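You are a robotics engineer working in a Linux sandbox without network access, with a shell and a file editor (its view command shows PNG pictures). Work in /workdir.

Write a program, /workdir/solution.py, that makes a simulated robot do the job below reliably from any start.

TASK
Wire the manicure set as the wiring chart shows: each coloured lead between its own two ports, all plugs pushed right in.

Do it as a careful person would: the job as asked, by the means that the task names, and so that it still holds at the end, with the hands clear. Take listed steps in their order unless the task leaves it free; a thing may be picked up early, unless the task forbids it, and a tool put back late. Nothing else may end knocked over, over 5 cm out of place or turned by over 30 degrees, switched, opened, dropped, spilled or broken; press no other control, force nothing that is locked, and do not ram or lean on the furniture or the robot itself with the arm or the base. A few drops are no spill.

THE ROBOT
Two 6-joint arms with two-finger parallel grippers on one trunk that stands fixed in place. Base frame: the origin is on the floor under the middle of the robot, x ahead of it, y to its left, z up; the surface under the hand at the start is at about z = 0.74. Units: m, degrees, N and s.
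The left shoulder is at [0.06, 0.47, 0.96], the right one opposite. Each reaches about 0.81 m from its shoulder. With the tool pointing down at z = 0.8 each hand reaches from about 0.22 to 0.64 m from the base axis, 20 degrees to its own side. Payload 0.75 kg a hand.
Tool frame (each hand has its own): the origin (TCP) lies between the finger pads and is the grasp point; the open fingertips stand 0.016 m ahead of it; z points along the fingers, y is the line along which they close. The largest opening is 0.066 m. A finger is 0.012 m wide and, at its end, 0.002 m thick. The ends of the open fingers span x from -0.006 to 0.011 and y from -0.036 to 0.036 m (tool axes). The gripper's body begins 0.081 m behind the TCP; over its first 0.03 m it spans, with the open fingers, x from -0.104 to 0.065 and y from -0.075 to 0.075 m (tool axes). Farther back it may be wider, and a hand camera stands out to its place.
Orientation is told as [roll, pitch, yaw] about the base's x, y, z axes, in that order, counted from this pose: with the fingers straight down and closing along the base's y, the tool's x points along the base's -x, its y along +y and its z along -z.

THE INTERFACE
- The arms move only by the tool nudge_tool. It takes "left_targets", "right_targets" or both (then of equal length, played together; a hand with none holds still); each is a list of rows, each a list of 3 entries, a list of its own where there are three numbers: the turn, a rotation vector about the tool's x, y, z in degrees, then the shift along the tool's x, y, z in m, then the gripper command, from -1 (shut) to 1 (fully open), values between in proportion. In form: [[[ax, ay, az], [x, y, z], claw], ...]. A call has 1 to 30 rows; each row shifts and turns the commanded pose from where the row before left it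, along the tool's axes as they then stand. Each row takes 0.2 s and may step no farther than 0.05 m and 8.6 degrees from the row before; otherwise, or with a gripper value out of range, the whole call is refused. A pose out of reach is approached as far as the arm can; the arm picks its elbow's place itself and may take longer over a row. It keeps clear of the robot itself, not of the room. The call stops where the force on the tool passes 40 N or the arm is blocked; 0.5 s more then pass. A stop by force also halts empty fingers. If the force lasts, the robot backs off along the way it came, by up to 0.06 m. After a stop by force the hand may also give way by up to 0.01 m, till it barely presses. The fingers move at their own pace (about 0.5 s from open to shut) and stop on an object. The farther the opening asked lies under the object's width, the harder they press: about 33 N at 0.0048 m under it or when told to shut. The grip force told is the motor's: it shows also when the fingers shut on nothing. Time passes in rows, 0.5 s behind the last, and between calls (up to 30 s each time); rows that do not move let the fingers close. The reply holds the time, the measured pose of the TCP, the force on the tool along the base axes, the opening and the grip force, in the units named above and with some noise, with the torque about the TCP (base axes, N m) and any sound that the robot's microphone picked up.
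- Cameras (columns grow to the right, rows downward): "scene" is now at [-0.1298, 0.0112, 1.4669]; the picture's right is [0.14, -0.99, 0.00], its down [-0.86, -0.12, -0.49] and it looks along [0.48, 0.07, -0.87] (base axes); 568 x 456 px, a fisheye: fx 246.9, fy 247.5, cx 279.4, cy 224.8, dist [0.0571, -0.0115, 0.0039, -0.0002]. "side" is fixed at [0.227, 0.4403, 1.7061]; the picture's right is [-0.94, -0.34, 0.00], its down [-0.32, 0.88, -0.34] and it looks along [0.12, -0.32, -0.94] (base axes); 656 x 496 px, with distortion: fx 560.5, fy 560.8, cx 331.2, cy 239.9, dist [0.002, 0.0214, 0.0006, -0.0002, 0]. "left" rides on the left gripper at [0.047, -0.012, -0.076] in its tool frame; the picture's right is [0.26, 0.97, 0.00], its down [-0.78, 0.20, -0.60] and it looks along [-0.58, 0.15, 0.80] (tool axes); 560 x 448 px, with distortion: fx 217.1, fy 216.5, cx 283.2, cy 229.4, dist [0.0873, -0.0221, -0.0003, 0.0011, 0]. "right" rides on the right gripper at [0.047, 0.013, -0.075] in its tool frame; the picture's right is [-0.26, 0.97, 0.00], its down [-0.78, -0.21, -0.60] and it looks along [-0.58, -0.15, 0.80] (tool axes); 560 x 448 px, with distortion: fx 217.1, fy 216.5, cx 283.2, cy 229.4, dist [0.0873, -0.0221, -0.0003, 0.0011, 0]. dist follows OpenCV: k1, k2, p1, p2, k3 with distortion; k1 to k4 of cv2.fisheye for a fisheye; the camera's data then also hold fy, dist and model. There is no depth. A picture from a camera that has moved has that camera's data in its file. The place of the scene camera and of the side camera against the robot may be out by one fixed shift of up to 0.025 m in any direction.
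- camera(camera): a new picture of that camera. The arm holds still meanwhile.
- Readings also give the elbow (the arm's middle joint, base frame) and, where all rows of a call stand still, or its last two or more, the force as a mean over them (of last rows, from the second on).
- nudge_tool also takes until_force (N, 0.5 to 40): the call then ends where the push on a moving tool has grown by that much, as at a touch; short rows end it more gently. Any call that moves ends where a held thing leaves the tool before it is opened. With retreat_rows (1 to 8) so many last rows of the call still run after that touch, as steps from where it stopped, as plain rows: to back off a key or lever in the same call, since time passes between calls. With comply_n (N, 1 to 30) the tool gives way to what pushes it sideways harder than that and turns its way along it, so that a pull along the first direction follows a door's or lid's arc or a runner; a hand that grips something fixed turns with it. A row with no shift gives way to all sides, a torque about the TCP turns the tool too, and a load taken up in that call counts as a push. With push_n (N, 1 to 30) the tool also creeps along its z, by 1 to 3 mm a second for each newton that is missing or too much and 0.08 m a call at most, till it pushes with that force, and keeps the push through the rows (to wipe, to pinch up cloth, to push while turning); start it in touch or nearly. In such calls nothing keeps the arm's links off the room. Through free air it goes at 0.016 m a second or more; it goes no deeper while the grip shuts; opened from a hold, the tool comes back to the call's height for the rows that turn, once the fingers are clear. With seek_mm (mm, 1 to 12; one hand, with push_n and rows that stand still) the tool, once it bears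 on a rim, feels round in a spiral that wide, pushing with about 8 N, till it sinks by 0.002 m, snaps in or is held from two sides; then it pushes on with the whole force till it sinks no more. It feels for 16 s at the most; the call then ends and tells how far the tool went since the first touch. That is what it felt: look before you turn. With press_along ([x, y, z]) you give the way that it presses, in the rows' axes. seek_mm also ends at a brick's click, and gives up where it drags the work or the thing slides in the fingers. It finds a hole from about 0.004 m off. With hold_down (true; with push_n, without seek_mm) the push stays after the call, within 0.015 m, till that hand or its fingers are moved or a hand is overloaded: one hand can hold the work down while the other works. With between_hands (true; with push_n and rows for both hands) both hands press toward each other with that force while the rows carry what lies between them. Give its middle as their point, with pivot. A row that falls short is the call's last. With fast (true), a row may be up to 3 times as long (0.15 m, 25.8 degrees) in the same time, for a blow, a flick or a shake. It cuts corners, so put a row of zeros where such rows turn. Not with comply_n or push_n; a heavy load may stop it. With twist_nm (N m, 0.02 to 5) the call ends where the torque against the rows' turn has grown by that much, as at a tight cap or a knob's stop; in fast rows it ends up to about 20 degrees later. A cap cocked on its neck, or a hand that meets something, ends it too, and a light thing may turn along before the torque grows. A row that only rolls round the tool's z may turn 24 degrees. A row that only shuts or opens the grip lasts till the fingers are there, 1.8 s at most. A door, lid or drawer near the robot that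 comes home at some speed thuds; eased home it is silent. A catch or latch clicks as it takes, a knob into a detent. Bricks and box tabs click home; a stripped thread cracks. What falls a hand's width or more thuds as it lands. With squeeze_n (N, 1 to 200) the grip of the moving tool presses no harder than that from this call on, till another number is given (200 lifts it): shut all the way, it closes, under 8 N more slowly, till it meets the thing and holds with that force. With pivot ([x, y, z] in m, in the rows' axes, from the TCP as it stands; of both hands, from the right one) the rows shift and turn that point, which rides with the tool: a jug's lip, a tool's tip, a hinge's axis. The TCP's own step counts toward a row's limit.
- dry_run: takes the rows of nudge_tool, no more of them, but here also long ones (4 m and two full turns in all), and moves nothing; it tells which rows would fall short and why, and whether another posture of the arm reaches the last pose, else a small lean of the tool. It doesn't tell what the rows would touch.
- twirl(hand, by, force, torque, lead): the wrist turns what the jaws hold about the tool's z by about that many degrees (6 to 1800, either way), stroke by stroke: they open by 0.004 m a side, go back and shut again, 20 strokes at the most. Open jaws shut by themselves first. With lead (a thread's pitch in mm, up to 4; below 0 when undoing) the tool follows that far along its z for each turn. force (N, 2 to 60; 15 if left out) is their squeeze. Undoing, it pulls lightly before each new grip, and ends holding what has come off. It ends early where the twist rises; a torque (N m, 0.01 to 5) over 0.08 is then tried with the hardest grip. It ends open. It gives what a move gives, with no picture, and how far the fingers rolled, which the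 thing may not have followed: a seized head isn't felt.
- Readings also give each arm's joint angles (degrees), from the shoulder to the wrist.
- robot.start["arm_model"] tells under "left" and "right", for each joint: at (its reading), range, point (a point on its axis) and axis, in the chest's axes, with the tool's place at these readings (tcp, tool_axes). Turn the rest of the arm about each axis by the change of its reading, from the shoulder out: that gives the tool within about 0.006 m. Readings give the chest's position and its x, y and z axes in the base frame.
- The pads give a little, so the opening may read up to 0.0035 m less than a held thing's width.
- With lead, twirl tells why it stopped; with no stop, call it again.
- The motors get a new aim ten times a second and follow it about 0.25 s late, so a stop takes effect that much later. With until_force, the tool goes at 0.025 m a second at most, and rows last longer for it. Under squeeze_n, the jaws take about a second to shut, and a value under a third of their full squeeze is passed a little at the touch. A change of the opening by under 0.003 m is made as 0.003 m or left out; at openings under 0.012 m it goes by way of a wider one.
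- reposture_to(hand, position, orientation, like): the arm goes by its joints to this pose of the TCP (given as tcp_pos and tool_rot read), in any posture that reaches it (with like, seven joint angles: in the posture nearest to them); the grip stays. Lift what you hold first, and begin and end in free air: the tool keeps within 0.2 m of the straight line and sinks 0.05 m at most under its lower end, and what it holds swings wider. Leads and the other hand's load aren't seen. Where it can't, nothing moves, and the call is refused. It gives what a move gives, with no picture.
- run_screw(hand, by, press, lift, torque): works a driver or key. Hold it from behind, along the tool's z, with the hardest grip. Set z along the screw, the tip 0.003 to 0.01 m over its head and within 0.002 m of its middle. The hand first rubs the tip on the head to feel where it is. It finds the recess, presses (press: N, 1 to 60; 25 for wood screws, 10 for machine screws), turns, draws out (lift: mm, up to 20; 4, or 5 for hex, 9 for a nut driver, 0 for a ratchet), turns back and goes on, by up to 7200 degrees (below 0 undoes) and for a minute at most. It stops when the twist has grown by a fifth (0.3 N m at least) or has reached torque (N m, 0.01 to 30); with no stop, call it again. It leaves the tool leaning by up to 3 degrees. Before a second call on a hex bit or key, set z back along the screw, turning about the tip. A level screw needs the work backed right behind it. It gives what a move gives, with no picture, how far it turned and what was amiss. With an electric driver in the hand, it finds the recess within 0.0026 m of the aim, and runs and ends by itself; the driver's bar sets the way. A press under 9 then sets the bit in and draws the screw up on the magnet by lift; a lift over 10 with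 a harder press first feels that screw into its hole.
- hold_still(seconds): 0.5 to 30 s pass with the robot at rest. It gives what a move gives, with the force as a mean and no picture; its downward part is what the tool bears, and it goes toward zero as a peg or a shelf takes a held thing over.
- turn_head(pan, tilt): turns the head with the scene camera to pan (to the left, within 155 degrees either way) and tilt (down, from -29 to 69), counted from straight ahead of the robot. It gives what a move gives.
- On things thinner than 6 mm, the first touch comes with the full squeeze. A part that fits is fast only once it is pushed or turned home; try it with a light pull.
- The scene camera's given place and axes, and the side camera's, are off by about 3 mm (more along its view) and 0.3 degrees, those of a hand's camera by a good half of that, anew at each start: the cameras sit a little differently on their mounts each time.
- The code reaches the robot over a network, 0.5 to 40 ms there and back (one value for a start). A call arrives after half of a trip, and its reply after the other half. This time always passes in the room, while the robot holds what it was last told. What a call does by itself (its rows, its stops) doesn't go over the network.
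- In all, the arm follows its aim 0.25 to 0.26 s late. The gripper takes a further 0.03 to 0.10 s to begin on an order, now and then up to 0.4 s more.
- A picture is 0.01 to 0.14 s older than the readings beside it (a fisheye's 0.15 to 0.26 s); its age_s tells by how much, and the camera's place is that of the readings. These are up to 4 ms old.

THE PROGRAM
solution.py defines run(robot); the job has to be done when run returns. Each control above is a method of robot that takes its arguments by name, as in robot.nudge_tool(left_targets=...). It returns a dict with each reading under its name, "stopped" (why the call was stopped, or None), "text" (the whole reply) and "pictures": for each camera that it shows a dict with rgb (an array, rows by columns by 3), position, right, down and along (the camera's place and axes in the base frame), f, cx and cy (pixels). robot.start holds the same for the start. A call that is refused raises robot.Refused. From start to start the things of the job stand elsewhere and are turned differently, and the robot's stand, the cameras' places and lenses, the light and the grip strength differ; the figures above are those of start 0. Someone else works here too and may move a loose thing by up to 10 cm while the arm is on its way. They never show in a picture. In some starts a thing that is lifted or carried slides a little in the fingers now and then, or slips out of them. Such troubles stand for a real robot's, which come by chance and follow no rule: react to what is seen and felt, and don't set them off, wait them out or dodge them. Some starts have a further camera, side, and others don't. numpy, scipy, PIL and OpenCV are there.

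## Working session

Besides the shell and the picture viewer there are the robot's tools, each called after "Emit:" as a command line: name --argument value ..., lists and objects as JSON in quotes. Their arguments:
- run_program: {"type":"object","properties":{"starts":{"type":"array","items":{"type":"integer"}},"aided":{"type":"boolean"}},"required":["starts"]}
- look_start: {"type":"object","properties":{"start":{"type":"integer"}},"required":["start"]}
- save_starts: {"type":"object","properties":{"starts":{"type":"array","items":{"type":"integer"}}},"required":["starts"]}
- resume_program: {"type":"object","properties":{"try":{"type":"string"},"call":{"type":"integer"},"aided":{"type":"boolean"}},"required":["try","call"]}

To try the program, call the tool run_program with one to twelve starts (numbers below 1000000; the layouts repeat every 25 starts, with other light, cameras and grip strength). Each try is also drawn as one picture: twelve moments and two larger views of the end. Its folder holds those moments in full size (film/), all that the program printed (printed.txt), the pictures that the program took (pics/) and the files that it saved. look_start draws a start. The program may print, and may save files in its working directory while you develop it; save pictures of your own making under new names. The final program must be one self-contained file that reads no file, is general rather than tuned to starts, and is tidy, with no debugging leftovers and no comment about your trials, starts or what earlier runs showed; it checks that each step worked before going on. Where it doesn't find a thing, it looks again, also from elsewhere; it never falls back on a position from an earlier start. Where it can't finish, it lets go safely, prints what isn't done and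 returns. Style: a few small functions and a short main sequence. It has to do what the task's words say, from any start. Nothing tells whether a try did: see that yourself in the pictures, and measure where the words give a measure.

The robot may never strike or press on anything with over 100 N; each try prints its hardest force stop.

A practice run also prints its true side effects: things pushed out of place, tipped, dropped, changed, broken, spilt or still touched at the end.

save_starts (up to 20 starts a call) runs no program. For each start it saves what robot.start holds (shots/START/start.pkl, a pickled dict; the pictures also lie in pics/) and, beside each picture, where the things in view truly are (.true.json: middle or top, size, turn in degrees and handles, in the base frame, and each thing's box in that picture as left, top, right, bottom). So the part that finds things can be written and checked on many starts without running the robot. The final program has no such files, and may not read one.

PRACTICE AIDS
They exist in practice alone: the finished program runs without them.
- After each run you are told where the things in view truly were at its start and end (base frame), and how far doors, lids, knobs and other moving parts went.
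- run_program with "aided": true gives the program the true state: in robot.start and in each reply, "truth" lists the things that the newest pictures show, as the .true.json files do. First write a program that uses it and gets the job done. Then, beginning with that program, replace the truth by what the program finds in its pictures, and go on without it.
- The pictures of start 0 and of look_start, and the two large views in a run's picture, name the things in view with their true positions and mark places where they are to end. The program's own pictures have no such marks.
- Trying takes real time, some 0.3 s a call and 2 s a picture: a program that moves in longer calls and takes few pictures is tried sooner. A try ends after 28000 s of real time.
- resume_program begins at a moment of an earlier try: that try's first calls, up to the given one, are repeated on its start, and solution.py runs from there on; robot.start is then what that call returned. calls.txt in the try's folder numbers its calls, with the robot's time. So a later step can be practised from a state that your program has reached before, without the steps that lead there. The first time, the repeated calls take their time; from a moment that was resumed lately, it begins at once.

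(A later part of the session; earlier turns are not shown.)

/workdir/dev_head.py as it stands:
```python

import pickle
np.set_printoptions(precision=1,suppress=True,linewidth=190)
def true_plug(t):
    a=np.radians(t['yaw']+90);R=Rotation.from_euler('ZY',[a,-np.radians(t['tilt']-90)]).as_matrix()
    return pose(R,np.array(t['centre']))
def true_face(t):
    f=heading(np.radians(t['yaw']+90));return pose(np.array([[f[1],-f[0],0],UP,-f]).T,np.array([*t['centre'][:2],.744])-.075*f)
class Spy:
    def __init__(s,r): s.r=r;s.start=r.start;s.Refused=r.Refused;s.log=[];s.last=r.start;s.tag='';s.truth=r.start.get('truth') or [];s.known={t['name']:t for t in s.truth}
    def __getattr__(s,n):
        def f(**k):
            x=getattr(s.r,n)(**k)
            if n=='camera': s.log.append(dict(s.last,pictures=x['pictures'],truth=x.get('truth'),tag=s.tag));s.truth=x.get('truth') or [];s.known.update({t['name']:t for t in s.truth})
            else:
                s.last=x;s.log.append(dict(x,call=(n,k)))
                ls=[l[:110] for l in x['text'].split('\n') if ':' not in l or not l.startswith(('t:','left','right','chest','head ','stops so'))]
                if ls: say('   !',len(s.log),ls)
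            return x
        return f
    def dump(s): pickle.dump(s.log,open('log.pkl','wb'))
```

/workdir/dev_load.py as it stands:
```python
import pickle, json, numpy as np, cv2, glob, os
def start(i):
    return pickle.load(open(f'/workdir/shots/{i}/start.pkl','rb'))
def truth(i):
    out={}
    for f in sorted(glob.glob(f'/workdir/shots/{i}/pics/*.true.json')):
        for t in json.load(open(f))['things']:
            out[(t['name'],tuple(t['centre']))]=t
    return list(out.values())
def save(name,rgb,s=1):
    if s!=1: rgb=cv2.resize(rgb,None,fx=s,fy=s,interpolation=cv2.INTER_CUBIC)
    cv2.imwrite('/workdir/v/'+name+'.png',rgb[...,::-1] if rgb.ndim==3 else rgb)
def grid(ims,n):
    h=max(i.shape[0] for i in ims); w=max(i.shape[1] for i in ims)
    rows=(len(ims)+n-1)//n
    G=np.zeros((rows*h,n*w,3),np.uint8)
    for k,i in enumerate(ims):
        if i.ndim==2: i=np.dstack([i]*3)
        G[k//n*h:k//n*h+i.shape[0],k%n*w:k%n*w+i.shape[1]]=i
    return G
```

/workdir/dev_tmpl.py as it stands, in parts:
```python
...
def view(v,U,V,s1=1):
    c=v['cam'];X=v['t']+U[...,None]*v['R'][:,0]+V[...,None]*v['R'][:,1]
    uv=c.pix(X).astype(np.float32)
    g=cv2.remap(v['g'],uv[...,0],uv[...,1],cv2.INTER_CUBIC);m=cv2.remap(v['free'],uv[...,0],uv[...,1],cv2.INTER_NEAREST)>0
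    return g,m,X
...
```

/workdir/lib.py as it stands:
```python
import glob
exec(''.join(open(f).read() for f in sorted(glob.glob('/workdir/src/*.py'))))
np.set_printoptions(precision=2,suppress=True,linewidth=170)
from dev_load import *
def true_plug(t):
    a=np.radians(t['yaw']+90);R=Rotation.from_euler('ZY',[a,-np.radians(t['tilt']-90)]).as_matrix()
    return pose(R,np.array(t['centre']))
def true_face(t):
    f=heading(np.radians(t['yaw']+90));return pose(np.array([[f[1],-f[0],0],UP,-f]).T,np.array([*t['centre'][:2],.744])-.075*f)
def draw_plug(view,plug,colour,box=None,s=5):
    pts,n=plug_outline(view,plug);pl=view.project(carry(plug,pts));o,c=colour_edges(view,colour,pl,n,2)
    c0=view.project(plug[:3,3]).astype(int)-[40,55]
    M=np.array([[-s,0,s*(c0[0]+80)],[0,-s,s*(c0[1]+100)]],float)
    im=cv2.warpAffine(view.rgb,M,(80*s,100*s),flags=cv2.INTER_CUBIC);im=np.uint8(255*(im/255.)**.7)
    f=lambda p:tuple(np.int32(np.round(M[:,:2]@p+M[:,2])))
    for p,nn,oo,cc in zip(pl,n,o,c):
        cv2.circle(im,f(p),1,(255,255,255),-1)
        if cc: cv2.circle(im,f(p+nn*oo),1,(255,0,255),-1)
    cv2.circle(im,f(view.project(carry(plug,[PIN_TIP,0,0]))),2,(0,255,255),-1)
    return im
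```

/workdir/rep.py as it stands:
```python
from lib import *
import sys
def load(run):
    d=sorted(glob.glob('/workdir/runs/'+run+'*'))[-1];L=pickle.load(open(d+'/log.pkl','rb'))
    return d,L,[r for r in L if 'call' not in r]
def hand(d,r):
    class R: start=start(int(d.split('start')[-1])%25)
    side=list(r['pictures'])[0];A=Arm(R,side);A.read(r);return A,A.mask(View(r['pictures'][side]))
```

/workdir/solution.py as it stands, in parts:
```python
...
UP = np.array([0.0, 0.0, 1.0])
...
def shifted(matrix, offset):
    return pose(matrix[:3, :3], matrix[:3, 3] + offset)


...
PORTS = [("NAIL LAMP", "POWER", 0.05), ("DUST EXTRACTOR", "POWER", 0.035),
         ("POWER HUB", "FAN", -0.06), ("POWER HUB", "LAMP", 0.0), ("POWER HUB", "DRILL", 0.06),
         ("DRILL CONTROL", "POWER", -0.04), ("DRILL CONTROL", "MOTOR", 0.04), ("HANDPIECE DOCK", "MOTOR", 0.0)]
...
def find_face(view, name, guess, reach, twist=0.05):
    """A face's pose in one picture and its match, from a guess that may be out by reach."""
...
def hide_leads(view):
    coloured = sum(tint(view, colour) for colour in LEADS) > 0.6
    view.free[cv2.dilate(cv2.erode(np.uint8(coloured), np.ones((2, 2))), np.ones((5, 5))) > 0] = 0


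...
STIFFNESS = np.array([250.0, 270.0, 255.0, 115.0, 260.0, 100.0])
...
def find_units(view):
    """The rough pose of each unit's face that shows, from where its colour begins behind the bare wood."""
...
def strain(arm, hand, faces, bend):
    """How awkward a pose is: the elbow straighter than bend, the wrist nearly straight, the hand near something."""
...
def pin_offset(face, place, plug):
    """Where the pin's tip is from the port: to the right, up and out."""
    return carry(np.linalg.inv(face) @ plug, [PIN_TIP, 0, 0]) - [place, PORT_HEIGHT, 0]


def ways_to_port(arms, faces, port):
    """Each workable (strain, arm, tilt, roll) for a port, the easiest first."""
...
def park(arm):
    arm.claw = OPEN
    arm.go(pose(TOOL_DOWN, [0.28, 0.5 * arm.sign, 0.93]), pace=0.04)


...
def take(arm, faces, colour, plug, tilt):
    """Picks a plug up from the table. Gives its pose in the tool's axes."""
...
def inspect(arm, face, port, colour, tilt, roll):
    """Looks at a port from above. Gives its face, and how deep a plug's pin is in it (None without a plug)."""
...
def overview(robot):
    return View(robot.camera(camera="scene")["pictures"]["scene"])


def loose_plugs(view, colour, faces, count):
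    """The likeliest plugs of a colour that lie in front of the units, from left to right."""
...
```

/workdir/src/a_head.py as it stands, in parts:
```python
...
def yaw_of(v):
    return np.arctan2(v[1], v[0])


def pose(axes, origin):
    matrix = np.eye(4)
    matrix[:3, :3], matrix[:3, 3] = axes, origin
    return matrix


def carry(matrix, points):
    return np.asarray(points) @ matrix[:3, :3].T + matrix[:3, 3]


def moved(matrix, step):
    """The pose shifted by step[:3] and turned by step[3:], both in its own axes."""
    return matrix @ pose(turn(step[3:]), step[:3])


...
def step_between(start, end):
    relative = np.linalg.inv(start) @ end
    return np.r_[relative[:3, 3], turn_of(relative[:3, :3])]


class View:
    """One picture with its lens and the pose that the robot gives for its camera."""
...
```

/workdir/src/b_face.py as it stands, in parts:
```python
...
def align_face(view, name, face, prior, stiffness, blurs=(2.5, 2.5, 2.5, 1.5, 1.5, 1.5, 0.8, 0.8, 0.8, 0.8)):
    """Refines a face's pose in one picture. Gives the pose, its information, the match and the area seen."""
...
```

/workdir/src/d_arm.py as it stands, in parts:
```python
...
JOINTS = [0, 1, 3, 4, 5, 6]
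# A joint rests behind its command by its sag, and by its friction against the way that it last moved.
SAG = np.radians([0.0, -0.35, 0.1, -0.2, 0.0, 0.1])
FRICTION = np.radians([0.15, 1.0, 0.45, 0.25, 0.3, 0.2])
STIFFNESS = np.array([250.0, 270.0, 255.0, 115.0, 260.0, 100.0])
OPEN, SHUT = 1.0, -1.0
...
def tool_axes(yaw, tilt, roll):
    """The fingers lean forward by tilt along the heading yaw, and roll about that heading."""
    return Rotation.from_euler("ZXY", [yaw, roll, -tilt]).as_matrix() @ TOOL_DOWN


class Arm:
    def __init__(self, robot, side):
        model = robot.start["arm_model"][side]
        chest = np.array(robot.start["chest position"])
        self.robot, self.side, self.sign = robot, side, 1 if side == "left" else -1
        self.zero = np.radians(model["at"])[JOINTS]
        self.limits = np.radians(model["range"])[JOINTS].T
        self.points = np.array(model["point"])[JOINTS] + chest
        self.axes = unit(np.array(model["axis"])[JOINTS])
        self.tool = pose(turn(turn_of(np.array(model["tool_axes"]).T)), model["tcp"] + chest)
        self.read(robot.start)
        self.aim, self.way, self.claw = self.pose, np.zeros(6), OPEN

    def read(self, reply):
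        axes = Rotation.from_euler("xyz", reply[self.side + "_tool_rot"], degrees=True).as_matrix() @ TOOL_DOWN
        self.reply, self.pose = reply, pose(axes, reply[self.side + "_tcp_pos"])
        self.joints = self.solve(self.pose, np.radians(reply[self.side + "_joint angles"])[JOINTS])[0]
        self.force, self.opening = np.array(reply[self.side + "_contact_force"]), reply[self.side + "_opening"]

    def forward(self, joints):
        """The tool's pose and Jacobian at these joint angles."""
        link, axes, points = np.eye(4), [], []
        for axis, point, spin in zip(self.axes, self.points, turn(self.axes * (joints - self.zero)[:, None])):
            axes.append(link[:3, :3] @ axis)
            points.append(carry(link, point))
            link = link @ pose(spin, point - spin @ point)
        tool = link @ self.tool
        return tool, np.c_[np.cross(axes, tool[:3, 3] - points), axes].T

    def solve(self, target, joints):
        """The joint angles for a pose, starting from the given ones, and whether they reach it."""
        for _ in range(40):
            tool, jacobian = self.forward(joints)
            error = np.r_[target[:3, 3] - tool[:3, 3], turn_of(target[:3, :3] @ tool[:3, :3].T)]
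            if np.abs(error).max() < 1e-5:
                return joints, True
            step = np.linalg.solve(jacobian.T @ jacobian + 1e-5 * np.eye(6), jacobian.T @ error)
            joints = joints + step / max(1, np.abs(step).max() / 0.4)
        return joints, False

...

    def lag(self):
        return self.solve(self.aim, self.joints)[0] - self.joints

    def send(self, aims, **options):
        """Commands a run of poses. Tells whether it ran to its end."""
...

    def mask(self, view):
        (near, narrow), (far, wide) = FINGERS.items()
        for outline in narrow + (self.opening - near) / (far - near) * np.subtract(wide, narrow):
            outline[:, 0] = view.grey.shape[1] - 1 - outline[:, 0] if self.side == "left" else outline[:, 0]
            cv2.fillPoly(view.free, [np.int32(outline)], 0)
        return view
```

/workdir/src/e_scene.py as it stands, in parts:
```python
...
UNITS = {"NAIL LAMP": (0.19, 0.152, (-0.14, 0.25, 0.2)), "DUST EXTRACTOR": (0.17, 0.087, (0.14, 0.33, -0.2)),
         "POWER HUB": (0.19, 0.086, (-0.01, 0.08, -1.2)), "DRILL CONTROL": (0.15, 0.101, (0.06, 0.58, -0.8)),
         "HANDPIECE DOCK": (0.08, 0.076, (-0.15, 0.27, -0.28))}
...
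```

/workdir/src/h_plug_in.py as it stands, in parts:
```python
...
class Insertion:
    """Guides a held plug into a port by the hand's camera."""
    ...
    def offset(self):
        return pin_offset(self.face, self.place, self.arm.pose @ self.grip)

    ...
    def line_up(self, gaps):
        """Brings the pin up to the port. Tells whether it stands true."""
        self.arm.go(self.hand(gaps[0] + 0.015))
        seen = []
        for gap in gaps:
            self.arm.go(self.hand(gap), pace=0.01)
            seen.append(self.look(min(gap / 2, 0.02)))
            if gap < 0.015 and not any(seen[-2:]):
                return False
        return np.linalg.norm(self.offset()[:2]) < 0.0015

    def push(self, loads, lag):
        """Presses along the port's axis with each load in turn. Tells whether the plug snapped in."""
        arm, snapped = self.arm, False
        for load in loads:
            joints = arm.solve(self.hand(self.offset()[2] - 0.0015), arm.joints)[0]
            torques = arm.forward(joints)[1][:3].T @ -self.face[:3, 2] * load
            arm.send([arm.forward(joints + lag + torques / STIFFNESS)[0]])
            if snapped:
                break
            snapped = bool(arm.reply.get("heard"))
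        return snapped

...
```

```bash
cd /workdir; cp -r src src_v1; python3 - <<'EOF'
s=open('src/d_arm.py').read()
s=s.replace("SAG = np.radians([0.0, -0.35, 0.1, -0.2, 0.0, 0.1])","SAG = np.radians([0.0, -0.35, 0.07, 0.0, 0.0, 0.0])")
s=s.replace("FRICTION = np.radians([0.15, 1.0, 0.45, 0.25, 0.3, 0.2])","FRICTION = np.radians([0.17, 1.15, 0.56, 0.15, 0.26, 0.17])")
s=s.replace('''class Arm:
    def __init__''','''class Arm:
    """An arm whose joints truly stand at their readings plus a bias. Only told and aim are as the robot has them."""

    def __init__''')
s=s.replace('''        self.read(robot.start)
        self.aim, self.way, self.claw = self.pose, np.zeros(6), OPEN
''','''        self.bias, self.way, self.claw = np.zeros(6), np.zeros(6), OPEN
        self.read(robot.start)
        self.aim = self.told
''')
s=s.replace('''        self.reply, self.pose = reply, pose(axes, reply[self.side + "_tcp_pos"])
        self.joints = self.solve(self.pose, np.radians(reply[self.side + "_joint angles"])[JOINTS])[0]
''','''        self.reply, self.told = reply, pose(axes, reply[self.side + "_tcp_pos"])
        self.joints = self.solve(self.told, np.radians(reply[self.side + "_joint angles"])[JOINTS])[0] + self.bias
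        self.pose = self.forward(self.joints)[0]
''')
a=s.index("    def lag(self):");b=s.index("    def mask(self")
s=s[:a]+'''    def send(self, commands, **options):
        """Commands a run of joint angles. Tells whether it ran to its end."""
        rows, last = [], self.aim
        for joints in commands:
            aim = self.forward(joints - self.bias)[0]
            step = step_between(last, aim)
            count = int(max(np.linalg.norm(step[:3]) / 0.045, np.linalg.norm(step[3:]) / 0.14)) + 1
            for share in np.arange(count, 0, -1):
                step = step_between(last, aim) / share
                rows.append([np.degrees(step[3:]).tolist(), step[:3].tolist(), self.claw])
                last = moved(last, step)
        for first in range(0, len(rows), 30):
            self.read(self.robot.nudge_tool(**{self.side + "_targets": rows[first:first + 30]}, **options))
            if self.reply["stopped"] or "out of reach" in self.reply["text"]:
                self.aim, self.way = self.told, np.zeros(6)
                return False
        self.aim = last
        return True

    def lag(self):
        return SAG + self.way * FRICTION

    def go(self, *targets, pace=0.025):
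        """Moves through the targets in straight lines, allowing for each joint's sag and friction."""
        joints, here, commands = self.joints, self.pose, []
        for target in targets:
            first, end = joints, self.solve(target, joints)[0]
            count = int(max(np.linalg.norm(target[:3, 3] - here[:3, 3]) / pace, np.abs(end - first).max() / (4 * pace))) + 1
            for share in np.arange(1, count + 1) / count:
                between = first + share * (end - first)
                place = here[:3, 3] + share * (target[:3, 3] - here[:3, 3])
                wanted = self.solve(pose(self.forward(between)[0][:3, :3], place), between)[0]
                joints, self.way = wanted, np.where(np.abs(wanted - joints) > 0.001, np.sign(wanted - joints), self.way)
                commands.append(joints + self.lag())
            here = target
        return self.send(commands)

    def creep(self, target):
        """Moves slowly through free air, and learns from where the arm stops what its command truly is."""
        if self.go(target, pace=0.01):
            shown = self.forward(self.joints + self.lag() - self.bias)[0]
            self.aim = moved(self.aim, 0.7 * step_between(self.aim, shown))

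    def relax(self):
        """Stops pressing on whatever the hand touches."""
        self.way = np.zeros(6)
        self.send([self.joints + self.lag()])

    def grip(self, claw):
        self.claw = claw
        self.read(self.robot.nudge_tool(**{self.side + "_targets": [[[0, 0, 0], [0, 0, 0], claw]] * 2}))

    def look(self):
        return self.mask(View(self.robot.camera(camera=self.side)["pictures"][self.side]))

'''+s[b:]
s=s.replace('''    def mask(self, view):
''','''    def mask(self, view):
        view.pose = self.pose @ np.linalg.inv(self.told) @ view.pose
''')
open('src/d_arm.py','w').write(s)
EOF
cat > t11.py <<'EOF'
from lib import *
# which calibration poses are reachable, and how well do they fix the biases?
class R: start=start(0)
def look_pose(face,place,yaw,tilt,roll,gap,height):
    return pose(tool_axes(yaw_of(-face[:3,2])+yaw,tilt,roll),carry(face,[place,height,gap]))
for side,name in(('left','POWER HUB'),('left','DUST EXTRACTOR'),('right','DRILL CONTROL'),('right','POWER HUB')):
    A=Arm(R,side);out=[]
    for i in range(25):
        T={t['name'].upper():true_face(t) for t in truth(i) if t['name'].upper() in UNITS}
        if name not in T: continue
        f=T[name];out.append(np.r_[f[:2,3],np.degrees(yaw_of(-f[:3,2]))])
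    print(side,name,np.min(out,0),np.max(out,0))
for name in UNITS:
    out=[]
    for i in range(25):
        T={t['name'].upper():true_face(t) for t in truth(i) if t['name'].upper() in UNITS}
        if name in T: f=T[name];out.append(np.r_[f[:2,3],np.degrees(yaw_of(-f[:3,2]))])
    print(name,len(out),np.min(out,0),np.max(out,0))
EOF
python3 t11.py
```

```text
left POWER HUB [ 0.45  0.01 -3.  ] [0.58 0.17 8.  ]
left DUST EXTRACTOR [ 0.48  0.21 -4.  ] [0.58 0.38 6.  ]
right DRILL CONTROL [ 0.46 -0.19 -7.  ] [ 0.58 -0.03  7.  ]
right POWER HUB [ 0.45  0.01 -3.  ] [0.58 0.17 8.  ]
NAIL LAMP 10 [ 0.49  0.43 -5.  ] [ 0.56  0.6  10.  ]
DUST EXTRACTOR 21 [ 0.48  0.21 -4.  ] [0.58 0.38 6.  ]
POWER HUB 24 [ 0.45  0.01 -3.  ] [0.58 0.17 8.  ]
DRILL CONTROL 24 [ 0.46 -0.19 -7.  ] [ 0.58 -0.03  7.  ]
HANDPIECE DOCK 14 [  0.46  -0.34 -13.  ] [ 0.57 -0.19  4.  ]
```

```bash
cd /workdir; cat > src/f_trim.py <<'EOF'


# ---------------------------------------------------------------- learning how the joints are misread

# Where the hand stands before a face (to the right, up, out) and how it is held (yaw, tilt, roll), for the left arm.
SURVEY = [((0.0, 0.11, 0.11), (0, 15, 0)), ((-0.05, 0.09, 0.09), (-20, 15, 0)), ((0.0, 0.08, 0.07), (0, 20, -25)),
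          ((0.05, 0.09, 0.1), (20, 15, 0)), ((0.0, 0.09, 0.16), (0, 32, 0))]
BIAS_SPREAD = np.radians([1, 1.5, 3, 4, 4, 4])


def fit_bias(arm, sightings, rough):
    """The joints' bias and the face's pose that fit sightings of one upright face, and the worst misfit."""
    def face_at(x):
        return moved(rough, np.r_[x[6], 0, x[7], 0, x[8], 0])

    def misfits(x):
        steps = [step_between(face_at(x), arm.forward(joints + x[:6])[0] @ seen) for joints, seen in sightings]
        return np.r_[(steps / np.repeat([0.001, 0.01], 3)).ravel(), x / np.r_[BIAS_SPREAD, 0.02, 0.02, 0.06]]

    fit = least_squares(misfits, np.zeros(9), loss="soft_l1", x_scale=0.01)
    return fit.x[:6], face_at(fit.x), np.abs(fit.fun[:-9]).max()


def calibrate(arm, faces, name):
    """Looks at one face from several sides. Gives its pose, or None if it was not made out often enough."""
    face, sightings = faces[name], []
    for place, angles in SURVEY:
        yaw, tilt, roll = np.radians(angles) * [arm.sign, 1, arm.sign]
        hand = pose(tool_axes(yaw_of(-face[:3, 2]) + yaw, tilt, roll), carry(face, np.multiply(place, [arm.sign, 1, 1])))
        if strain(arm, hand, faces, 0.8) > 4:
            continue
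        arm.go(hand, pace=0.04)
        view = arm.look()
        hide_leads(view)
        for reach, twist in ((0.03, 0.05), (0.07, 0.25)):
            found, match, area = find_face(view, name, face, reach, twist)
            if match > 0.8 and area > 0.001:
                sightings.append((arm.joints - arm.bias, np.linalg.inv(arm.pose) @ found))
                arm.bias, face, misfit = fit_bias(arm, sightings, faces[name])
                arm.read(arm.reply)
                break
    return face if len(sightings) > 2 else None
EOF
cat > exp_cal.py <<'EOF'

import time,traceback
LOG=[]
def say(*a): LOG.append(' '.join(str(x) for x in a))
_fb=fit_bias
def fit_bias(*a):
    r=_fb(*a);say(' bias',np.degrees(r[0]),'misfit %.1f'%r[2],'cpu %.0f'%time.process_time());return r
def run(robot):
    robot=Spy(robot)
    try:
        arms=[Arm(robot,'left'),Arm(robot,'right')]
        for arm in arms: park(arm)
        robot.turn_head(pan=5,tilt=52)
        faces=find_units(overview(robot))
        for arm,name in zip(arms,('DUST EXTRACTOR','DRILL CONTROL')):
            robot.tag='cal'
            face=calibrate(arm,faces,name)
            def err(n,f):
                d=step_between(true_face(robot.known[n.lower()]),f);return d[:3]*1e3,np.degrees(d[3:])
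            say(arm.side,'face err',*err(name,face))
            robot.tag='inspect'
            e=(face-faces[name])[:3,3]
            for index in ([0,1,2,3,4] if arm.sign>0 else [7,6,5,4]):
                port=PORTS[index]
                try:
                    _,_,tilt,roll=ways_to_port([arm],faces,port)[0]
                    f,depth=inspect(arm,shifted(faces[port[0]],e),port,'red',tilt,roll)
                    say('  port',index,'tilt %.0f roll %.0f'%(np.degrees(tilt),np.degrees(roll)),*err(port[0],f))
                except Trouble as t: say('  port',index,t)
            park(arm)
    except Exception: say(traceback.format_exc())
    robot.dump();open('dev.txt','w').write('\n'.join(LOG)+'\n')
EOF
cat src/*.py dev_head.py exp_cal.py > solution.py; python3 -c "import solution"
```

```text
(no output)
```

Emit:
run_program --starts '[9,2,13]' --aided true

```text
start 9: the program ran to its end; ended at 70 s after 44 calls; force stops 0; side effects: none; picture: runs/016_start9/film.png
truly, at the start (base frame, m): yellow lead middle [0.263, 0.284, 0.733]; yellow plug middle [0.385, 0.457, 0.747], turned -87.0 degrees; yellow plug middle [0.4, 0.122, 0.747], turned -88.0 degrees; blue lead middle [0.324, 0.305, 0.743]; blue plug middle [0.436, 0.325, 0.747], turned -118.0 degrees; blue plug middle [0.371, 0.201, 0.747], turned -118.0 degrees; green lead middle [0.363, -0.04, 0.743]; green plug middle [0.441, 0.042, 0.747], turned -72.0 degrees; green plug middle [0.474, -0.062, 0.747], turned -72.0 degrees; red lead middle [0.308, -0.273, 0.743]; red plug middle [0.367, -0.176, 0.747], turned -60.0 degrees; red plug middle [0.421, -0.272, 0.747], turned -60.0 degrees; drill control middle [0.605, -0.135, 0.79], turned -90.0 degrees; power hub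 middle [0.586, 0.073, 0.783], turned -89.0 degrees; dust extractor middle [0.605, 0.275, 0.784], turned -90.0 degrees; handpiece dock middle [0.598, -0.27, 0.848], turned -87.0 degrees
truly, at the end (base frame, m): yellow lead middle [0.263, 0.284, 0.733]; yellow plug middle [0.4, 0.122, 0.747], turned -88.0 degrees; blue lead middle [0.324, 0.305, 0.743]; blue plug middle [0.436, 0.325, 0.747], turned -118.0 degrees; blue plug middle [0.371, 0.201, 0.747], turned -118.0 degrees; green lead middle [0.363, -0.04, 0.743]; green plug middle [0.441, 0.042, 0.747], turned -72.0 degrees; green plug middle [0.474, -0.062, 0.747], turned -72.0 degrees; red lead middle [0.308, -0.273, 0.743]; red plug middle [0.421, -0.272, 0.747], turned -60.0 degrees; nail lamp middle [0.594, 0.49, 0.816], turned -87.0 degrees; handpiece dock middle [0.598, -0.27, 0.848], turned -87.0 degrees; dust extractor middle [0.605, 0.275, 0.784], turned -90.0 degrees

start 2: the program ran to its end; ended at 63 s after 44 calls; force stops 0; side effects: none; picture: runs/016_start2/film.png
truly, at the start (base frame, m): yellow lead middle [0.301, 0.222, 0.742]; yellow plug middle [0.39, 0.416, 0.747], turned -78.0 degrees; yellow plug middle [0.464, 0.084, 0.747], turned -78.0 degrees; blue lead middle [0.373, 0.244, 0.743]; blue plug middle [0.461, 0.318, 0.747], turned -88.0 degrees; blue plug middle [0.466, 0.178, 0.747], turned -88.0 degrees; green lead middle [0.294, 0.085, 0.744]; green plug middle [0.396, 0.134, 0.747], turned -93.0 degrees; green plug middle [0.39, 0.025, 0.747], turned -93.0 degrees; red lead middle [0.345, -0.146, 0.743]; red plug middle [0.42, -0.061, 0.747], turned -70.0 degrees; red plug middle [0.457, -0.165, 0.747], turned -70.0 degrees; drill control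 middle [0.605, -0.135, 0.79], turned -90.0 degrees; power hub middle [0.605, 0.065, 0.783], turned -90.0 degrees; handpiece dock middle [0.601, -0.283, 0.848], turned -94.0 degrees
truly, at the end (base frame, m): yellow lead middle [0.301, 0.222, 0.742]; yellow plug middle [0.39, 0.416, 0.747], turned -78.0 degrees; yellow plug middle [0.464, 0.084, 0.747], turned -78.0 degrees; blue lead middle [0.373, 0.244, 0.743]; blue plug middle [0.461, 0.318, 0.747], turned -88.0 degrees; green lead middle [0.294, 0.085, 0.744]; green plug middle [0.396, 0.134, 0.747], turned -93.0 degrees; green plug middle [0.39, 0.025, 0.747], turned -93.0 degrees; red lead middle [0.345, -0.146, 0.743]; red plug middle [0.42, -0.061, 0.747], turned -70.0 degrees; red plug middle [0.457, -0.165, 0.747], turned -70.0 degrees; nail lamp middle [0.605, 0.485, 0.816], turned -90.0 degrees; handpiece dock middle [0.601, -0.283, 0.848], turned -94.0 degrees; dust extractor middle [0.589, 0.273, 0.784], turned -85.0 degrees

start 13: the program ran to its end; ended at 57 s after 40 calls; force stops 0; side effects: none; picture: runs/016_start13/film.png
truly, at the start (base frame, m): yellow lead middle [0.286, 0.385, 0.726]; yellow plug middle [0.453, 0.511, 0.747], turned -105.0 degrees; yellow plug middle [0.361, 0.188, 0.747], turned -104.0 degrees; blue lead middle [0.365, 0.341, 0.743]; blue plug middle [0.421, 0.44, 0.747], turned -67.0 degrees; blue plug middle [0.475, 0.311, 0.747], turned -67.0 degrees; green lead middle [0.369, 0.039, 0.743]; green plug middle [0.436, 0.128, 0.747], turned -64.0 degrees; green plug middle [0.484, 0.03, 0.747], turned -67.0 degrees; red lead middle [0.388, -0.082, 0.743]; red plug middle [0.502, -0.084, 0.747], turned -121.0 degrees; red plug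 middle [0.445, -0.178, 0.747], turned -121.0 degrees; dust extractor middle [0.653, 0.383, 0.784], turned -89.0 degrees; nail lamp middle [0.628, 0.611, 0.816], turned -80.0 degrees
truly, at the end (base frame, m): yellow lead middle [0.286, 0.385, 0.726]; yellow plug middle [0.453, 0.511, 0.747], turned -105.0 degrees; yellow plug middle [0.361, 0.188, 0.747], turned -104.0 degrees; blue lead middle [0.365, 0.341, 0.743]; blue plug middle [0.421, 0.44, 0.747], turned -67.0 degrees; blue plug middle [0.475, 0.311, 0.747], turned -67.0 degrees; green lead middle [0.369, 0.039, 0.743]; green plug middle [0.436, 0.128, 0.747], turned -64.0 degrees; green plug middle [0.484, 0.03, 0.747], turned -67.0 degrees; red lead middle [0.388, -0.082, 0.743]; red plug middle [0.502, -0.084, 0.747], turned -121.0 degrees; red plug middle [0.445, -0.178, 0.747], turned -121.0 degrees; nail lamp middle [0.628, 0.611, 0.816], turned -80.0 degrees; dust extractor middle [0.653, 0.383, 0.784], turned -89.0 degrees
```

```bash
cd /workdir; for d in runs/016*; do echo $d; cat $d/dev.txt; done
```

```text
runs/016_start13
 bias [-0.3  0.1 -0.6  0.  -0.6  0.8] misfit 0.1 cpu 3
 bias [-0.3  0.2 -0.6 -0.1 -0.8  1. ] misfit 0.3 cpu 3
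 bias [-0.4 -0.  -0.1  0.5 -1.3 -0.8] misfit 0.7 cpu 4
 bias [-0.4  0.  -0.2  0.3 -1.3 -0.9] misfit 0.7 cpu 4
 bias [-0.4 -0.2  0.2  0.4 -1.4 -1. ] misfit 0.7 cpu 5
left face err [-2.4  0.  -5.9] [0.  0.7 0. ]
  port 0 tilt 18 roll -0 [-1.6  0.2 -3.9] [-0.2  0.5  0.1]
  port 1 tilt 18 roll -0 [-2.6 -0.3 -5.3] [ 0.2  0.8 -0.1]
  port 2 tilt 18 roll -10 [-1.5  2.1 -5.2] [-0.5  0.8  0.1]
  port 3 tilt 24 roll -10 [-1.1  1.4 -5.5] [-0.4  0.7  0.1]
  port 4 tilt 18 roll -30 [-1.5  1.9 -3.9] [-0.6  1.2  0.2]
 bias [-0.6 -0.3 -0.5  4.5  1.6  1.7] misfit 0.3 cpu 10
 bias [-0.8 -0.8  0.3  4.8  1.1 -0.1] misfit 0.5 cpu 11
 bias [-0.6 -1.3  1.3  4.5  0.9  1.7] misfit 0.8 cpu 12
 bias [-0.6 -1.2  1.2  4.1  0.3  1.9] misfit 2.9 cpu 12
right face err [-4.   0.   9.3] [0.  0.7 0. ]
  port 7 tilt 18 roll 10 [-3.7 -1.3  9.5] [-0.5 -0.2 -0.1]
  port 6 tilt 24 roll 20 [-4.3 -0.6  9.5] [ 0.7  0.9 -0.2]
  port 5 tilt 24 roll 40 [-4.2 -0.7  9.6] [ 0.6  0.5 -0. ]
  port 4 the port is out of reach
runs/016_start2
 bias [-0.2  0.2 -0.4 -0.1 -2.6  0.5] misfit 0.1 cpu 3
 bias [-0.1  0.7 -1.2 -0.2 -2.1  1.7] misfit 0.5 cpu 3
 bias [-0.1  0.2 -0.2 -0.5 -2.7  1.9] misfit 0.9 cpu 4
 bias [-0.1  0.6 -0.7 -0.6 -2.7  1.9] misfit 1.4 cpu 4
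 bias [-0.1  0.4 -0.5 -0.6 -2.8  2. ] misfit 1.3 cpu 5
left face err [ -1.7   0.  -15.8] [ 0.  -0.6  0. ]
  port 0 tilt 18 roll 10 [ -4.3  -1.2 -14.2] [-0.8 -0.3  0.3]
  port 1 tilt 18 roll -0 [  0.8  -0.9 -15. ] [-0.3 -0.7  0.2]
  port 2 tilt 24 roll -10 [ -2.2   1.9 -14.5] [-0.2 -0.1  0.2]
  port 3 tilt 24 roll -20 [ -0.9   1.1 -14.3] [-0.4 -0.   0.4]
  port 4 tilt 18 roll -50 [ -1.8   2.4 -15.7] [0.3 0.6 0.8]
 bias [-0.4 -0.4 -0.7  2.4  2.6 -0.2] misfit 0.3 cpu 11
 bias [-0.6 -1.1  0.3  2.7  2.1 -1.7] misfit 0.8 cpu 11
 bias [-0.4 -2.2  2.4  2.4  1.2 -0.4] misfit 1.0 cpu 12
 bias [-0.4 -2.   2.1  2.5  1.  -0.3] misfit 1.4 cpu 12
 bias [-0.4 -1.4  1.2  2.2  1.2 -0.8] misfit 1.9 cpu 13
right face err [-1.1  0.   6.1] [0.  0.1 0. ]
  port 7 tilt 18 roll 0 [ 0.7 -1.   6. ] [-0.5 -0.3 -0.9]
  port 6 tilt 18 roll 10 [-4.5 -0.3  6.8] [ 0.3 -0.1 -0.6]
  port 5 tilt 18 roll 20 [-3.7  0.5  6.3] [ 0.7  0.2 -0.5]
  port 4 tilt 24 roll 30 [-5.   2.2  6.6] [-0.6  0.  -0.3]
runs/016_start9
 bias [ 0.3 -0.3 -0.6 -4.5 -2.4 -5.5] misfit 0.1 cpu 14
 bias [ 0.1 -0.2 -0.5 -3.8 -3.2 -8. ] misfit 0.6 cpu 14
 bias [ 0.1 -1.   1.  -4.  -4.4 -8. ] misfit 1.0 cpu 15
 bias [ 0.1 -0.6  0.4 -4.  -4.3 -8.2] misfit 1.6 cpu 15
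 bias [ 0.  -0.6  0.3 -3.9 -4.1 -8.6] misfit 1.8 cpu 16
left face err [-11.1   0.  -20.5] [0.  1.1 0. ]
  port 0 tilt 18 roll 10 [-11.9  -2.1 -16.2] [-0.1  1.   0.4]
  port 1 tilt 18 roll -0 [-10.8  -0.4 -20.5] [0.3 1.  0.3]
  port 2 tilt 18 roll -10 [-10.4   2.7 -22.5] [0.  0.6 0.4]
  port 3 tilt 18 roll -20 [-10.1   3.2 -23.1] [0.1 0.8 0.4]
  port 4 tilt 24 roll -20 [-10.3   3.4 -23.6] [0.2 1.  0.7]
 bias [-0.1  0.1 -0.2  1.   2.7 -0.9] misfit 0.3 cpu 22
 bias [-0.1  0.  -0.2  0.9  2.9 -0.8] misfit 0.5 cpu 22
 bias [-0.1 -0.2  0.2  0.9  2.8 -1. ] misfit 0.6 cpu 23
 bias [-0.1 -0.2  0.2  1.   2.6 -0.7] misfit 1.1 cpu 23
 bias [-0.1 -0.   0.1  0.8  2.3 -0.6] misfit 2.2 cpu 24
right face err [-0.3  0.  10.6] [ 0.  -0.1  0. ]
  port 7 tilt 18 roll 0 [-0.7 -0.5 11.4] [-0.6 -0.5 -0.5]
  port 6 tilt 18 roll 10 [-1.3  0.  10.6] [ 0.1 -0.1 -0.4]
  port 5 tilt 18 roll 20 [-0.7  0.1 11.1] [ 0.3  0.  -0.2]
  port 4 tilt 18 roll 30 [-0.8  0.2 11.8] [-0.8 -0.6 -0.1]
```

```bash
cd /workdir; cat > t12.py <<'EOF'
from rep import *
import os
D=[]
if not os.path.exists('sight16.pkl'):
  for run in ('016_start13','016_start2','016_start9'):
    d,L,P=load(run);known={}
    for r in P: known.update({t['name']:t for t in r['truth']})
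    for side in('left','right'):
        rs=[r for r in P if side in r['pictures']];bias=np.zeros(6);S=[]
        txt=[l for l in open(d+'/dev.txt').read().split('face err')[side=='right'].split('\n') if l.startswith(' bias')][-1]
        bias=np.radians([float(x) for x in txt.split('[')[1].split(']')[0].split()])
        for r in rs:
            A,_=hand(d,r);A.bias=bias;A.read(r);v=A.mask(View(r['pictures'][side]));hide_leads(v)
            for name in UNITS:
                if name.lower() not in known: continue
                T=true_face(known[name.lower()])
                if abs(carry(np.linalg.inv(T),A.pose[:3,3])[0])>.12: continue
                f,m,a=find_face(v,name,T,.03)
                if m>.85 and a>.0015:
                    f,I,m,a=align_face(v,name,f,f,np.eye(6)*100,(.8,.8,.8))
                    S.append((name,A.joints-bias,np.linalg.inv(A.pose)@f,T,I))
        D.append((run,side,S));print(run,side,len(S))
  pickle.dump(D,open('sight16.pkl','wb'))
D=pickle.load(open('sight16.pkl','rb'))
arms=[]
for run,side,S in D:
    class R: start=start(int(run.split('start')[-1])%25)
    arms.append(Arm(R,side))
def lever(A,q):
    T,J=A.forward(q);T=T.copy();p=-.1*T[:3,2]
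    return -(J[2]+np.cross(J[3:].T,p)[:,2])
def res(x,model,show=False):
    out=[];k=x[-6:]*model[0]
    for n,((run,side,S),A) in enumerate(zip(D,arms)):
        b=x[n*12:n*12+6];c=x[n*12+6:n*12+9]*model[1];o=x[n*12+9:n*12+12]*model[2]
        if show: print(run,side,np.degrees(b),c*1e3,o*1e3)
        for name,q,seen,T,I in S:
            e=step_between(T,shifted(moved(A.forward(q+b+k*lever(A,q))[0],np.r_[c,0,0,0]),o)@seen)
            out+=list(e/[.001,.001,.001,.008,.01,.008])
            if show>1: print('   ',name[:9],e[:3]*1e3,np.degrees(e[3:]))
        out+=list(b/np.radians(5))+list(x[n*12+6:n*12+9]/.002)+list(x[n*12+9:n*12+12]/.02)
    return np.r_[out,x[-6:]/.2]
for model in((0,0,0),(1,0,0),(1,1,0),(0,1,1),(1,1,1)):
    r=least_squares(res,np.zeros(12*len(D)+6),args=(model,),x_scale=.01,max_nfev=8)
    print(model,r.cost,np.degrees(r.x[-6:]));res(r.x,model,1)
EOF
time python3 t12.py
```

```text
016_start13 left 10
016_start13 right 7
016_start2 left 10
016_start2 right 9
016_start9 left 10
016_start9 right 9
(0, 0, 0) 225.38918548146432 [0. 0. 0. 0. 0. 0.]
016_start13 left [-0.07 -0.76  1.11  0.38 -1.58 -1.31] [0. 0. 0.] [0. 0. 0.]
016_start13 right [-1.49 -0.45 -0.15  4.42  0.84  1.4 ] [0. 0. 0.] [0. 0. 0.]
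016_start2 left [ 1.15 -1.06  1.81 -0.92 -3.24  3.49] [0. 0. 0.] [0. 0. 0.]
016_start2 right [-1.06 -0.81  0.27  2.31  1.56 -1.56] [0. 0. 0.] [0. 0. 0.]
016_start9 left [ 2.42 -2.18  2.9  -4.33 -4.58 -6.86] [0. 0. 0.] [0. 0. 0.]
016_start9 right [-0.94  1.11 -1.75  0.93  2.83 -1.77] [0. 0. 0.] [0. 0. 0.]
(1, 0, 0) 187.88934546394194 [-0.    2.69 -5.06  7.7  11.93 -0.02]
016_start13 left [-0.09 -1.9   2.36  0.44 -1.72 -1.39] [-0. -0.  0.] [0. 0. 0.]
016_start13 right [-1.54 -1.88  1.17  4.43  0.73  1.26] [ 0. -0.  0.] [ 0. -0.  0.]
016_start2 left [ 1.16 -2.21  3.03 -0.98 -3.29  3.59] [ 0. -0.  0.] [-0.  0. -0.]
016_start2 right [-1.12 -2.09  1.53  2.38  1.46 -1.74] [-0. -0.  0.] [-0. -0.  0.]
016_start9 left [ 2.38 -3.34  4.11 -4.25 -4.65 -7.03] [0. 0. 0.] [0. 0. 0.]
016_start9 right [-1.03 -0.15 -0.52  1.06  2.75 -2.03] [-0. -0.  0.] [ 0. -0.  0.]
(1, 1, 0) 146.11740100060015 [-0.    2.47 -4.27  7.91  8.17 -0.02]
016_start13 left [-0.06 -1.82  1.99  0.45 -1.65 -1.45] [1.68 1.09 0.66] [ 0. -0. -0.]
016_start13 right [-1.43 -1.89  1.4   4.29  0.72  1.58] [-2.42  1.45 -0.4 ] [-0.  0.  0.]
016_start2 left [ 0.74 -1.62  2.03 -1.   -3.12  3.25] [ 5.56 -0.57 -1.29] [-0.  0.  0.]
016_start2 right [-1.04 -1.68  1.35  2.27  1.42 -1.49] [-1.77  0.73 -2.5 ] [ 0. -0.  0.]
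016_start9 left [ 2.02 -2.39  2.83 -4.19 -4.38 -7.47] [ 4.99 -0.31 -3.08] [ 0. -0.  0.]
016_start9 right [-0.9  -0.4  -0.17  0.89  2.64 -1.73] [-1.61  0.89  1.18] [ 0. -0.  0.]
(0, 1, 1) 87.16452510283978 [0. 0. 0. 0. 0. 0.]
016_start13 left [-0.25 -0.31  0.39  0.45 -1.45 -1.64] [ 0.38  2.01 -0.93] [-3.4  -2.22 -0.8 ]
016_start13 right [-0.78 -0.19  1.    4.24 -0.    2.27] [-0.52  0.43  0.52] [ 8.12 -2.08  9.71]
016_start2 left [-0.09  0.46 -0.25 -0.89 -2.93  2.53] [ 1.48  1.32 -1.64] [-11.96  -5.55   0.45]
016_start2 right [-0.69 -0.45  0.83  2.22  1.1  -1.02] [-0.31 -0.49 -3.61] [5.7  0.84 3.22]
016_start9 left [ 0.94  0.57 -0.18 -4.   -4.23 -8.48] [ 0.64  2.   -1.89] [-16.17  -5.83   5.27]
016_start9 right [-0.16  0.45  0.07  0.71  1.99 -0.79] [ 0.42 -0.64  0.8 ] [10.36  0.37  4.83]
(1, 1, 1) 79.51023434458192 [-0.    1.05 -0.47  9.78  3.35 -0.01]
016_start13 left [-0.24 -1.05  0.75  0.42 -1.51 -1.59] [ 0.46  1.7  -0.12] [-2.65 -2.06 -1.16]
016_start13 right [-0.78 -1.22  1.41  4.07  0.08  2.31] [-0.62  0.73  0.93] [ 8.56 -1.54  7.27]
016_start2 left [-0.01 -0.37  0.18 -1.04 -2.96  2.7 ] [ 1.47  1.02 -0.85] [-10.95  -5.35  -0.26]
016_start2 right [-0.63 -1.48  1.4   2.08  1.07 -0.94] [-0.48 -0.19 -2.78] [6.88 1.27 1.77]
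016_start9 left [ 0.96 -0.24  0.21 -4.07 -4.27 -8.47] [ 0.76  1.67 -0.98] [-15.44  -5.84   4.71]
016_start9 right [-0.14 -0.54  0.56  0.61  1.99 -0.77] [ 0.32 -0.33  1.49] [11.29  0.9   3.21]
real	1m24.673s
user	1m37.220s
sys	0m0.286s
```

```bash
cd /workdir; python3 - <<'EOF'
s=open('src/d_arm.py').read()
s=s.replace('"""An arm whose joints truly stand at their readings plus a bias. Only told and aim are as the robot has them."""',
 '"""An arm that truly stands off by a shift, with a bias in each joint. Only told and aim are as the robot has them."""')
s=s.replace("self.bias, self.way, self.claw = np.zeros(6), np.zeros(6), OPEN","self.shift, self.bias, self.way, self.claw = np.zeros(3), np.zeros(6), np.zeros(6), OPEN")
s=s.replace('''        self.joints = self.solve(self.told, np.radians(reply[self.side + "_joint angles"])[JOINTS])[0] + self.bias
''','''        readings = np.radians(reply[self.side + "_joint angles"])[JOINTS]
        self.joints = self.solve(shifted(self.told, self.shift), readings)[0] + self.bias
''')
s=s.replace("link, axes, points = np.eye(4), [], []","link, axes, points = pose(np.eye(3), self.shift), [], []")
s=s.replace('''    def solve(self, target''','''    def as_told(self, joints):
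        return shifted(self.forward(joints - self.bias)[0], -self.shift)

    def solve(self, target''')
s=s.replace("aim = self.forward(joints - self.bias)[0]","aim = self.as_told(joints)")
s=s.replace('''            shown = self.forward(self.joints + self.lag() - self.bias)[0]
            self.aim = moved(self.aim, 0.7 * step_between(self.aim, shown))''','''            self.aim = moved(self.aim, 0.7 * step_between(self.aim, self.as_told(self.joints + self.lag())))''')
open('src/d_arm.py','w').write(s)
s=open('src/f_trim.py').read()
a=s.index("BIAS_SPREAD");b=s.index("def calibrate")
s=s[:a]+'''# How far off the joints, the arm's place and the face's heading are likely to be.
TRIM_SPREAD = np.r_[np.radians([0.6, 0.6, 0.7, 4, 4, 4]), 0.03, 0.03, 0.007, 0.06]


def trim(arm, sightings, rough):
    """Sets the arm's bias and shift so that its sightings of a face agree with the overview. Gives the face."""
    def misfits(x):
        face = moved(rough, [0, 0, 0, 0, x[9], 0])
        steps = [step_between(face, shifted(arm.forward(joints + x[:6])[0], x[6:9] - arm.shift) @ seen) for joints, seen in sightings]
        return np.r_[(steps / np.repeat([0.001, 0.01], 3)).ravel(), x / TRIM_SPREAD]

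    x = least_squares(misfits, np.zeros(10), loss="soft_l1", x_scale=0.01).x
    arm.bias, arm.shift = x[:6], x[6:9]
    arm.read(arm.reply)
    return moved(rough, [0, 0, 0, 0, x[9], 0])


'''+s[b:]
s=s.replace('''                arm.bias, face, misfit = fit_bias(arm, sightings, faces[name])
                arm.read(arm.reply)
''','''                face = trim(arm, sightings, faces[name])
''')
open('src/f_trim.py','w').write(s)
EOF
cat > t13.py <<'EOF'
from rep import *
D=pickle.load(open('sight16.pkl','rb'))
for run,side,S in D:
    class R: start=start(int(run.split('start')[-1])%25)
    A=Arm(R,side);nm=S[0][0];cal=[s for s in S[:5] if s[0]==nm]
    f=trim(A,[(s[1],s[2]) for s in cal],cal[0][3]);print(run,side,np.degrees(A.bias),A.shift*1e3)
    for name,q,seen,T,I in S[len(cal):]:
        F=A.forward(q+A.bias)[0];e=step_between(T,F@seen)
        print('   ',name[:9],e[:3]*1e3,np.degrees(e[3:]),'sd',np.sqrt(np.diag(np.linalg.inv(I)))[:3]*1e3)
EOF
python3 t13.py
```

```text
016_start13 left [ 0.01  0.01  0.07  0.42 -1.41 -1.02] [-5.32  1.46  1.27]
    NAIL LAMP [-0.08  0.31  0.59] [-0.33  0.06  0.05] sd [0.13 0.29 0.23]
    DUST EXTR [-0.2  -0.28  0.57] [ 0.06  0.38 -0.12] sd [0.08 0.23 0.18]
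    POWER HUB [1.6  1.95 2.08] [-0.62  0.36  0.01] sd [0.05 0.08 0.1 ]
    POWER HUB [1.99 1.26 1.72] [-0.48  0.27  0.01] sd [0.04 0.08 0.09]
    POWER HUB [1.54 1.7  3.26] [-0.73  0.81  0.18] sd [0.1  0.21 0.29]
016_start13 right [-0.09  0.19  0.46  4.2   0.13  2.26] [12.8  -8.68 10.27]
    HANDPIECE [-0.19  1.08 -2.14] [-0.92 -0.08 -0.03] sd [0.07 0.27 0.23]
    DRILL CON [-0.92  0.23 -0.49] [ 0.26  0.98 -0.18] sd [0.05 0.1  0.11]
    DRILL CON [-0.08 -0.55  0.29] [0.11 0.64 0.1 ] sd [0.08 0.25 0.31]
016_start2 left [ 0.01  0.19 -0.21 -0.58 -2.9   2.16] [-13.94  -2.98  -0.29]
    NAIL LAMP [-0.65 -1.29  1.17] [-0.81 -0.36  0.36] sd [0.14 0.28 0.23]
    DUST EXTR [ 2.58 -0.86  0.7 ] [-0.26 -0.74  0.18] sd [0.07 0.22 0.18]
    POWER HUB [0.9  2.1  1.11] [-0.27 -0.09  0.27] sd [0.03 0.05 0.07]
    POWER HUB [2.21 1.39 1.3 ] [-0.41 -0.05  0.47] sd [0.04 0.07 0.09]
    POWER HUB [ 0.96  2.49 -0.04] [0.26 0.58 0.75] sd [0.1  0.21 0.33]
016_start2 right [-0.04  0.02  0.66  2.22  0.92 -0.32] [ 8.55 -4.25 10.06]
    HANDPIECE [ 0.8   0.87 -1.83] [-1.07 -0.36 -0.71] sd [0.1  0.31 0.27]
    DRILL CON [-3.69  0.29  0.13] [-0.28 -0.1  -0.36] sd [0.07 0.25 0.2 ]
    DRILL CON [-2.69  0.49  0.45] [ 0.12  0.21 -0.26] sd [0.09 0.24 0.23]
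    POWER HUB [-3.9   0.26  2.  ] [-1.19  0.08 -0.01] sd [0.07 0.08 0.11]
016_start9 left [ 0.09  0.18  0.01 -3.86 -4.2  -8.4 ] [-20.16 -10.73   4.81]
    NAIL LAMP [-1.63 -1.42  4.52] [-0.48  1.09  0.34] sd [0.13 0.28 0.23]
    DUST EXTR [ 0.43 -0.39 -0.03] [-0.08  1.1   0.13] sd [0.08 0.26 0.21]
    POWER HUB [ 0.35  1.97 -1.75] [-0.28  0.71  0.22] sd [0.06 0.11 0.11]
    POWER HUB [ 0.5   2.36 -2.1 ] [-0.18  0.84  0.21] sd [0.05 0.09 0.1 ]
    POWER HUB [ 0.29  2.34 -2.39] [-0.04  1.12  0.43] sd [0.08 0.18 0.22]
016_start9 right [-0.02  0.34  0.17  0.76  2.1  -0.33] [11.61  0.2   3.79]
    HANDPIECE [-0.3   0.15  0.78] [-0.88 -0.66 -0.48] sd [0.11 0.33 0.29]
    DRILL CON [-1.33  0.18 -0.1 ] [-0.1  -0.21 -0.37] sd [0.06 0.2  0.17]
    DRILL CON [-0.49  0.09  0.73] [ 0.05 -0.14 -0.08] sd [0.07 0.22 0.21]
    POWER HUB [-0.37 -0.44  1.19] [-1.1  -0.76  0.04] sd [0.07 0.09 0.1 ]
```

```bash
cd /workdir; python3 - <<'EOF'
s=open('src/h_plug_in.py').read()
s=s.replace("self.arm.go(self.hand(gap), pace=0.01)","self.arm.creep(self.hand(gap))")
s=s.replace("arm.send([arm.forward(joints + lag + torques / STIFFNESS)[0]])","arm.send([joints + lag + torques / STIFFNESS])")
open('src/h_plug_in.py','w').write(s)
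EOF
cat > exp_seek.py <<'EOF'

import time,traceback
LOG=[]
def say(*a): LOG.append(' '.join(str(x) for x in a))
def run(robot):
    robot=Spy(robot)
    def rep(s,tag):
        robot.tag='look';s.look()
        t=min([t for t in robot.truth if t['name']==s.colour+' plug'],key=lambda t:np.linalg.norm(t['centre']-s.arm.pose[:3,3]));u=robot.known[s.name.lower()]
        say(tag,s.offset()*1e3,'true',pin_offset(true_face(u),s.place,true_plug(t))*1e3,t['tilt'],'plug err',((s.arm.pose@s.grip)[:3,3]-t['centre'])*1e3,'face err',(s.face-true_face(u))[:3,3]*1e3,'g',s.grip[:3,3]*1e3,'%.0f'%np.degrees(np.arcsin(s.grip[2,0])),'F%.0f'%np.linalg.norm(s.arm.force))
    try:
        arms=[Arm(robot,'left'),Arm(robot,'right')]
        for arm in arms: park(arm)
        robot.turn_head(pan=5,tilt=52)
        view=overview(robot);faces=find_units(view)
        arm=arms[1];port=PORTS[4]
        calibrate(arm,faces,'DRILL CONTROL')
        _,_,tilt,roll=ways_to_port([arm],faces,port)[0];say('tilt roll',np.degrees([tilt,roll]))
        face,_=inspect(arm,faces[port[0]],port,'red',tilt,roll)
        grip=take(arm,faces,'red',loose_plugs(view,'red',faces,2)[0],tilt)
        s=Insertion(arm,'red',port,face,grip,roll)
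        arm.go(shifted(s.hand(0.075),0.025*UP))
        s.line_up((0.05,0.035,0.022))
        for off in ((0,3),(3,0),(0,-3),(-3,0)):
            d=s.face[:3,:3]@np.r_[off,0]/1e3
            arm.go(shifted(s.hand(0.03),d))
            for gap in (.018,.01,.005,.002):
                arm.creep(shifted(s.hand(gap),d));rep(s,'  gap%.0f'%(gap*1e3))
            t0=arm.reply['t']
            along=arm.pose[:3,:3].T@-s.face[:3,2]
            r=robot.nudge_tool(right_targets=[[[0,0,0],[0,0,0],-1]]*2,push_n=8,seek_mm=5,press_along=along.tolist())
            arm.read(r);arm.aim=arm.told;arm.way=np.zeros(6)
            rep(s,'SEEK %s %.1fs'%(off,r['t']-t0))
            arm.go(moved(arm.pose,np.r_[-0.03*along,0,0,0]),pace=.01)
            rep(s,'  out')
    except Exception: say(traceback.format_exc())
    robot.dump();open('dev.txt','w').write('\n'.join(LOG)+'\n')
EOF
sed -i 's/l\[:110\]/l[:250]/' dev_head.py
cat src/*.py dev_head.py exp_seek.py > solution.py; python3 -c "import solution"
```

```text
(no output)
```

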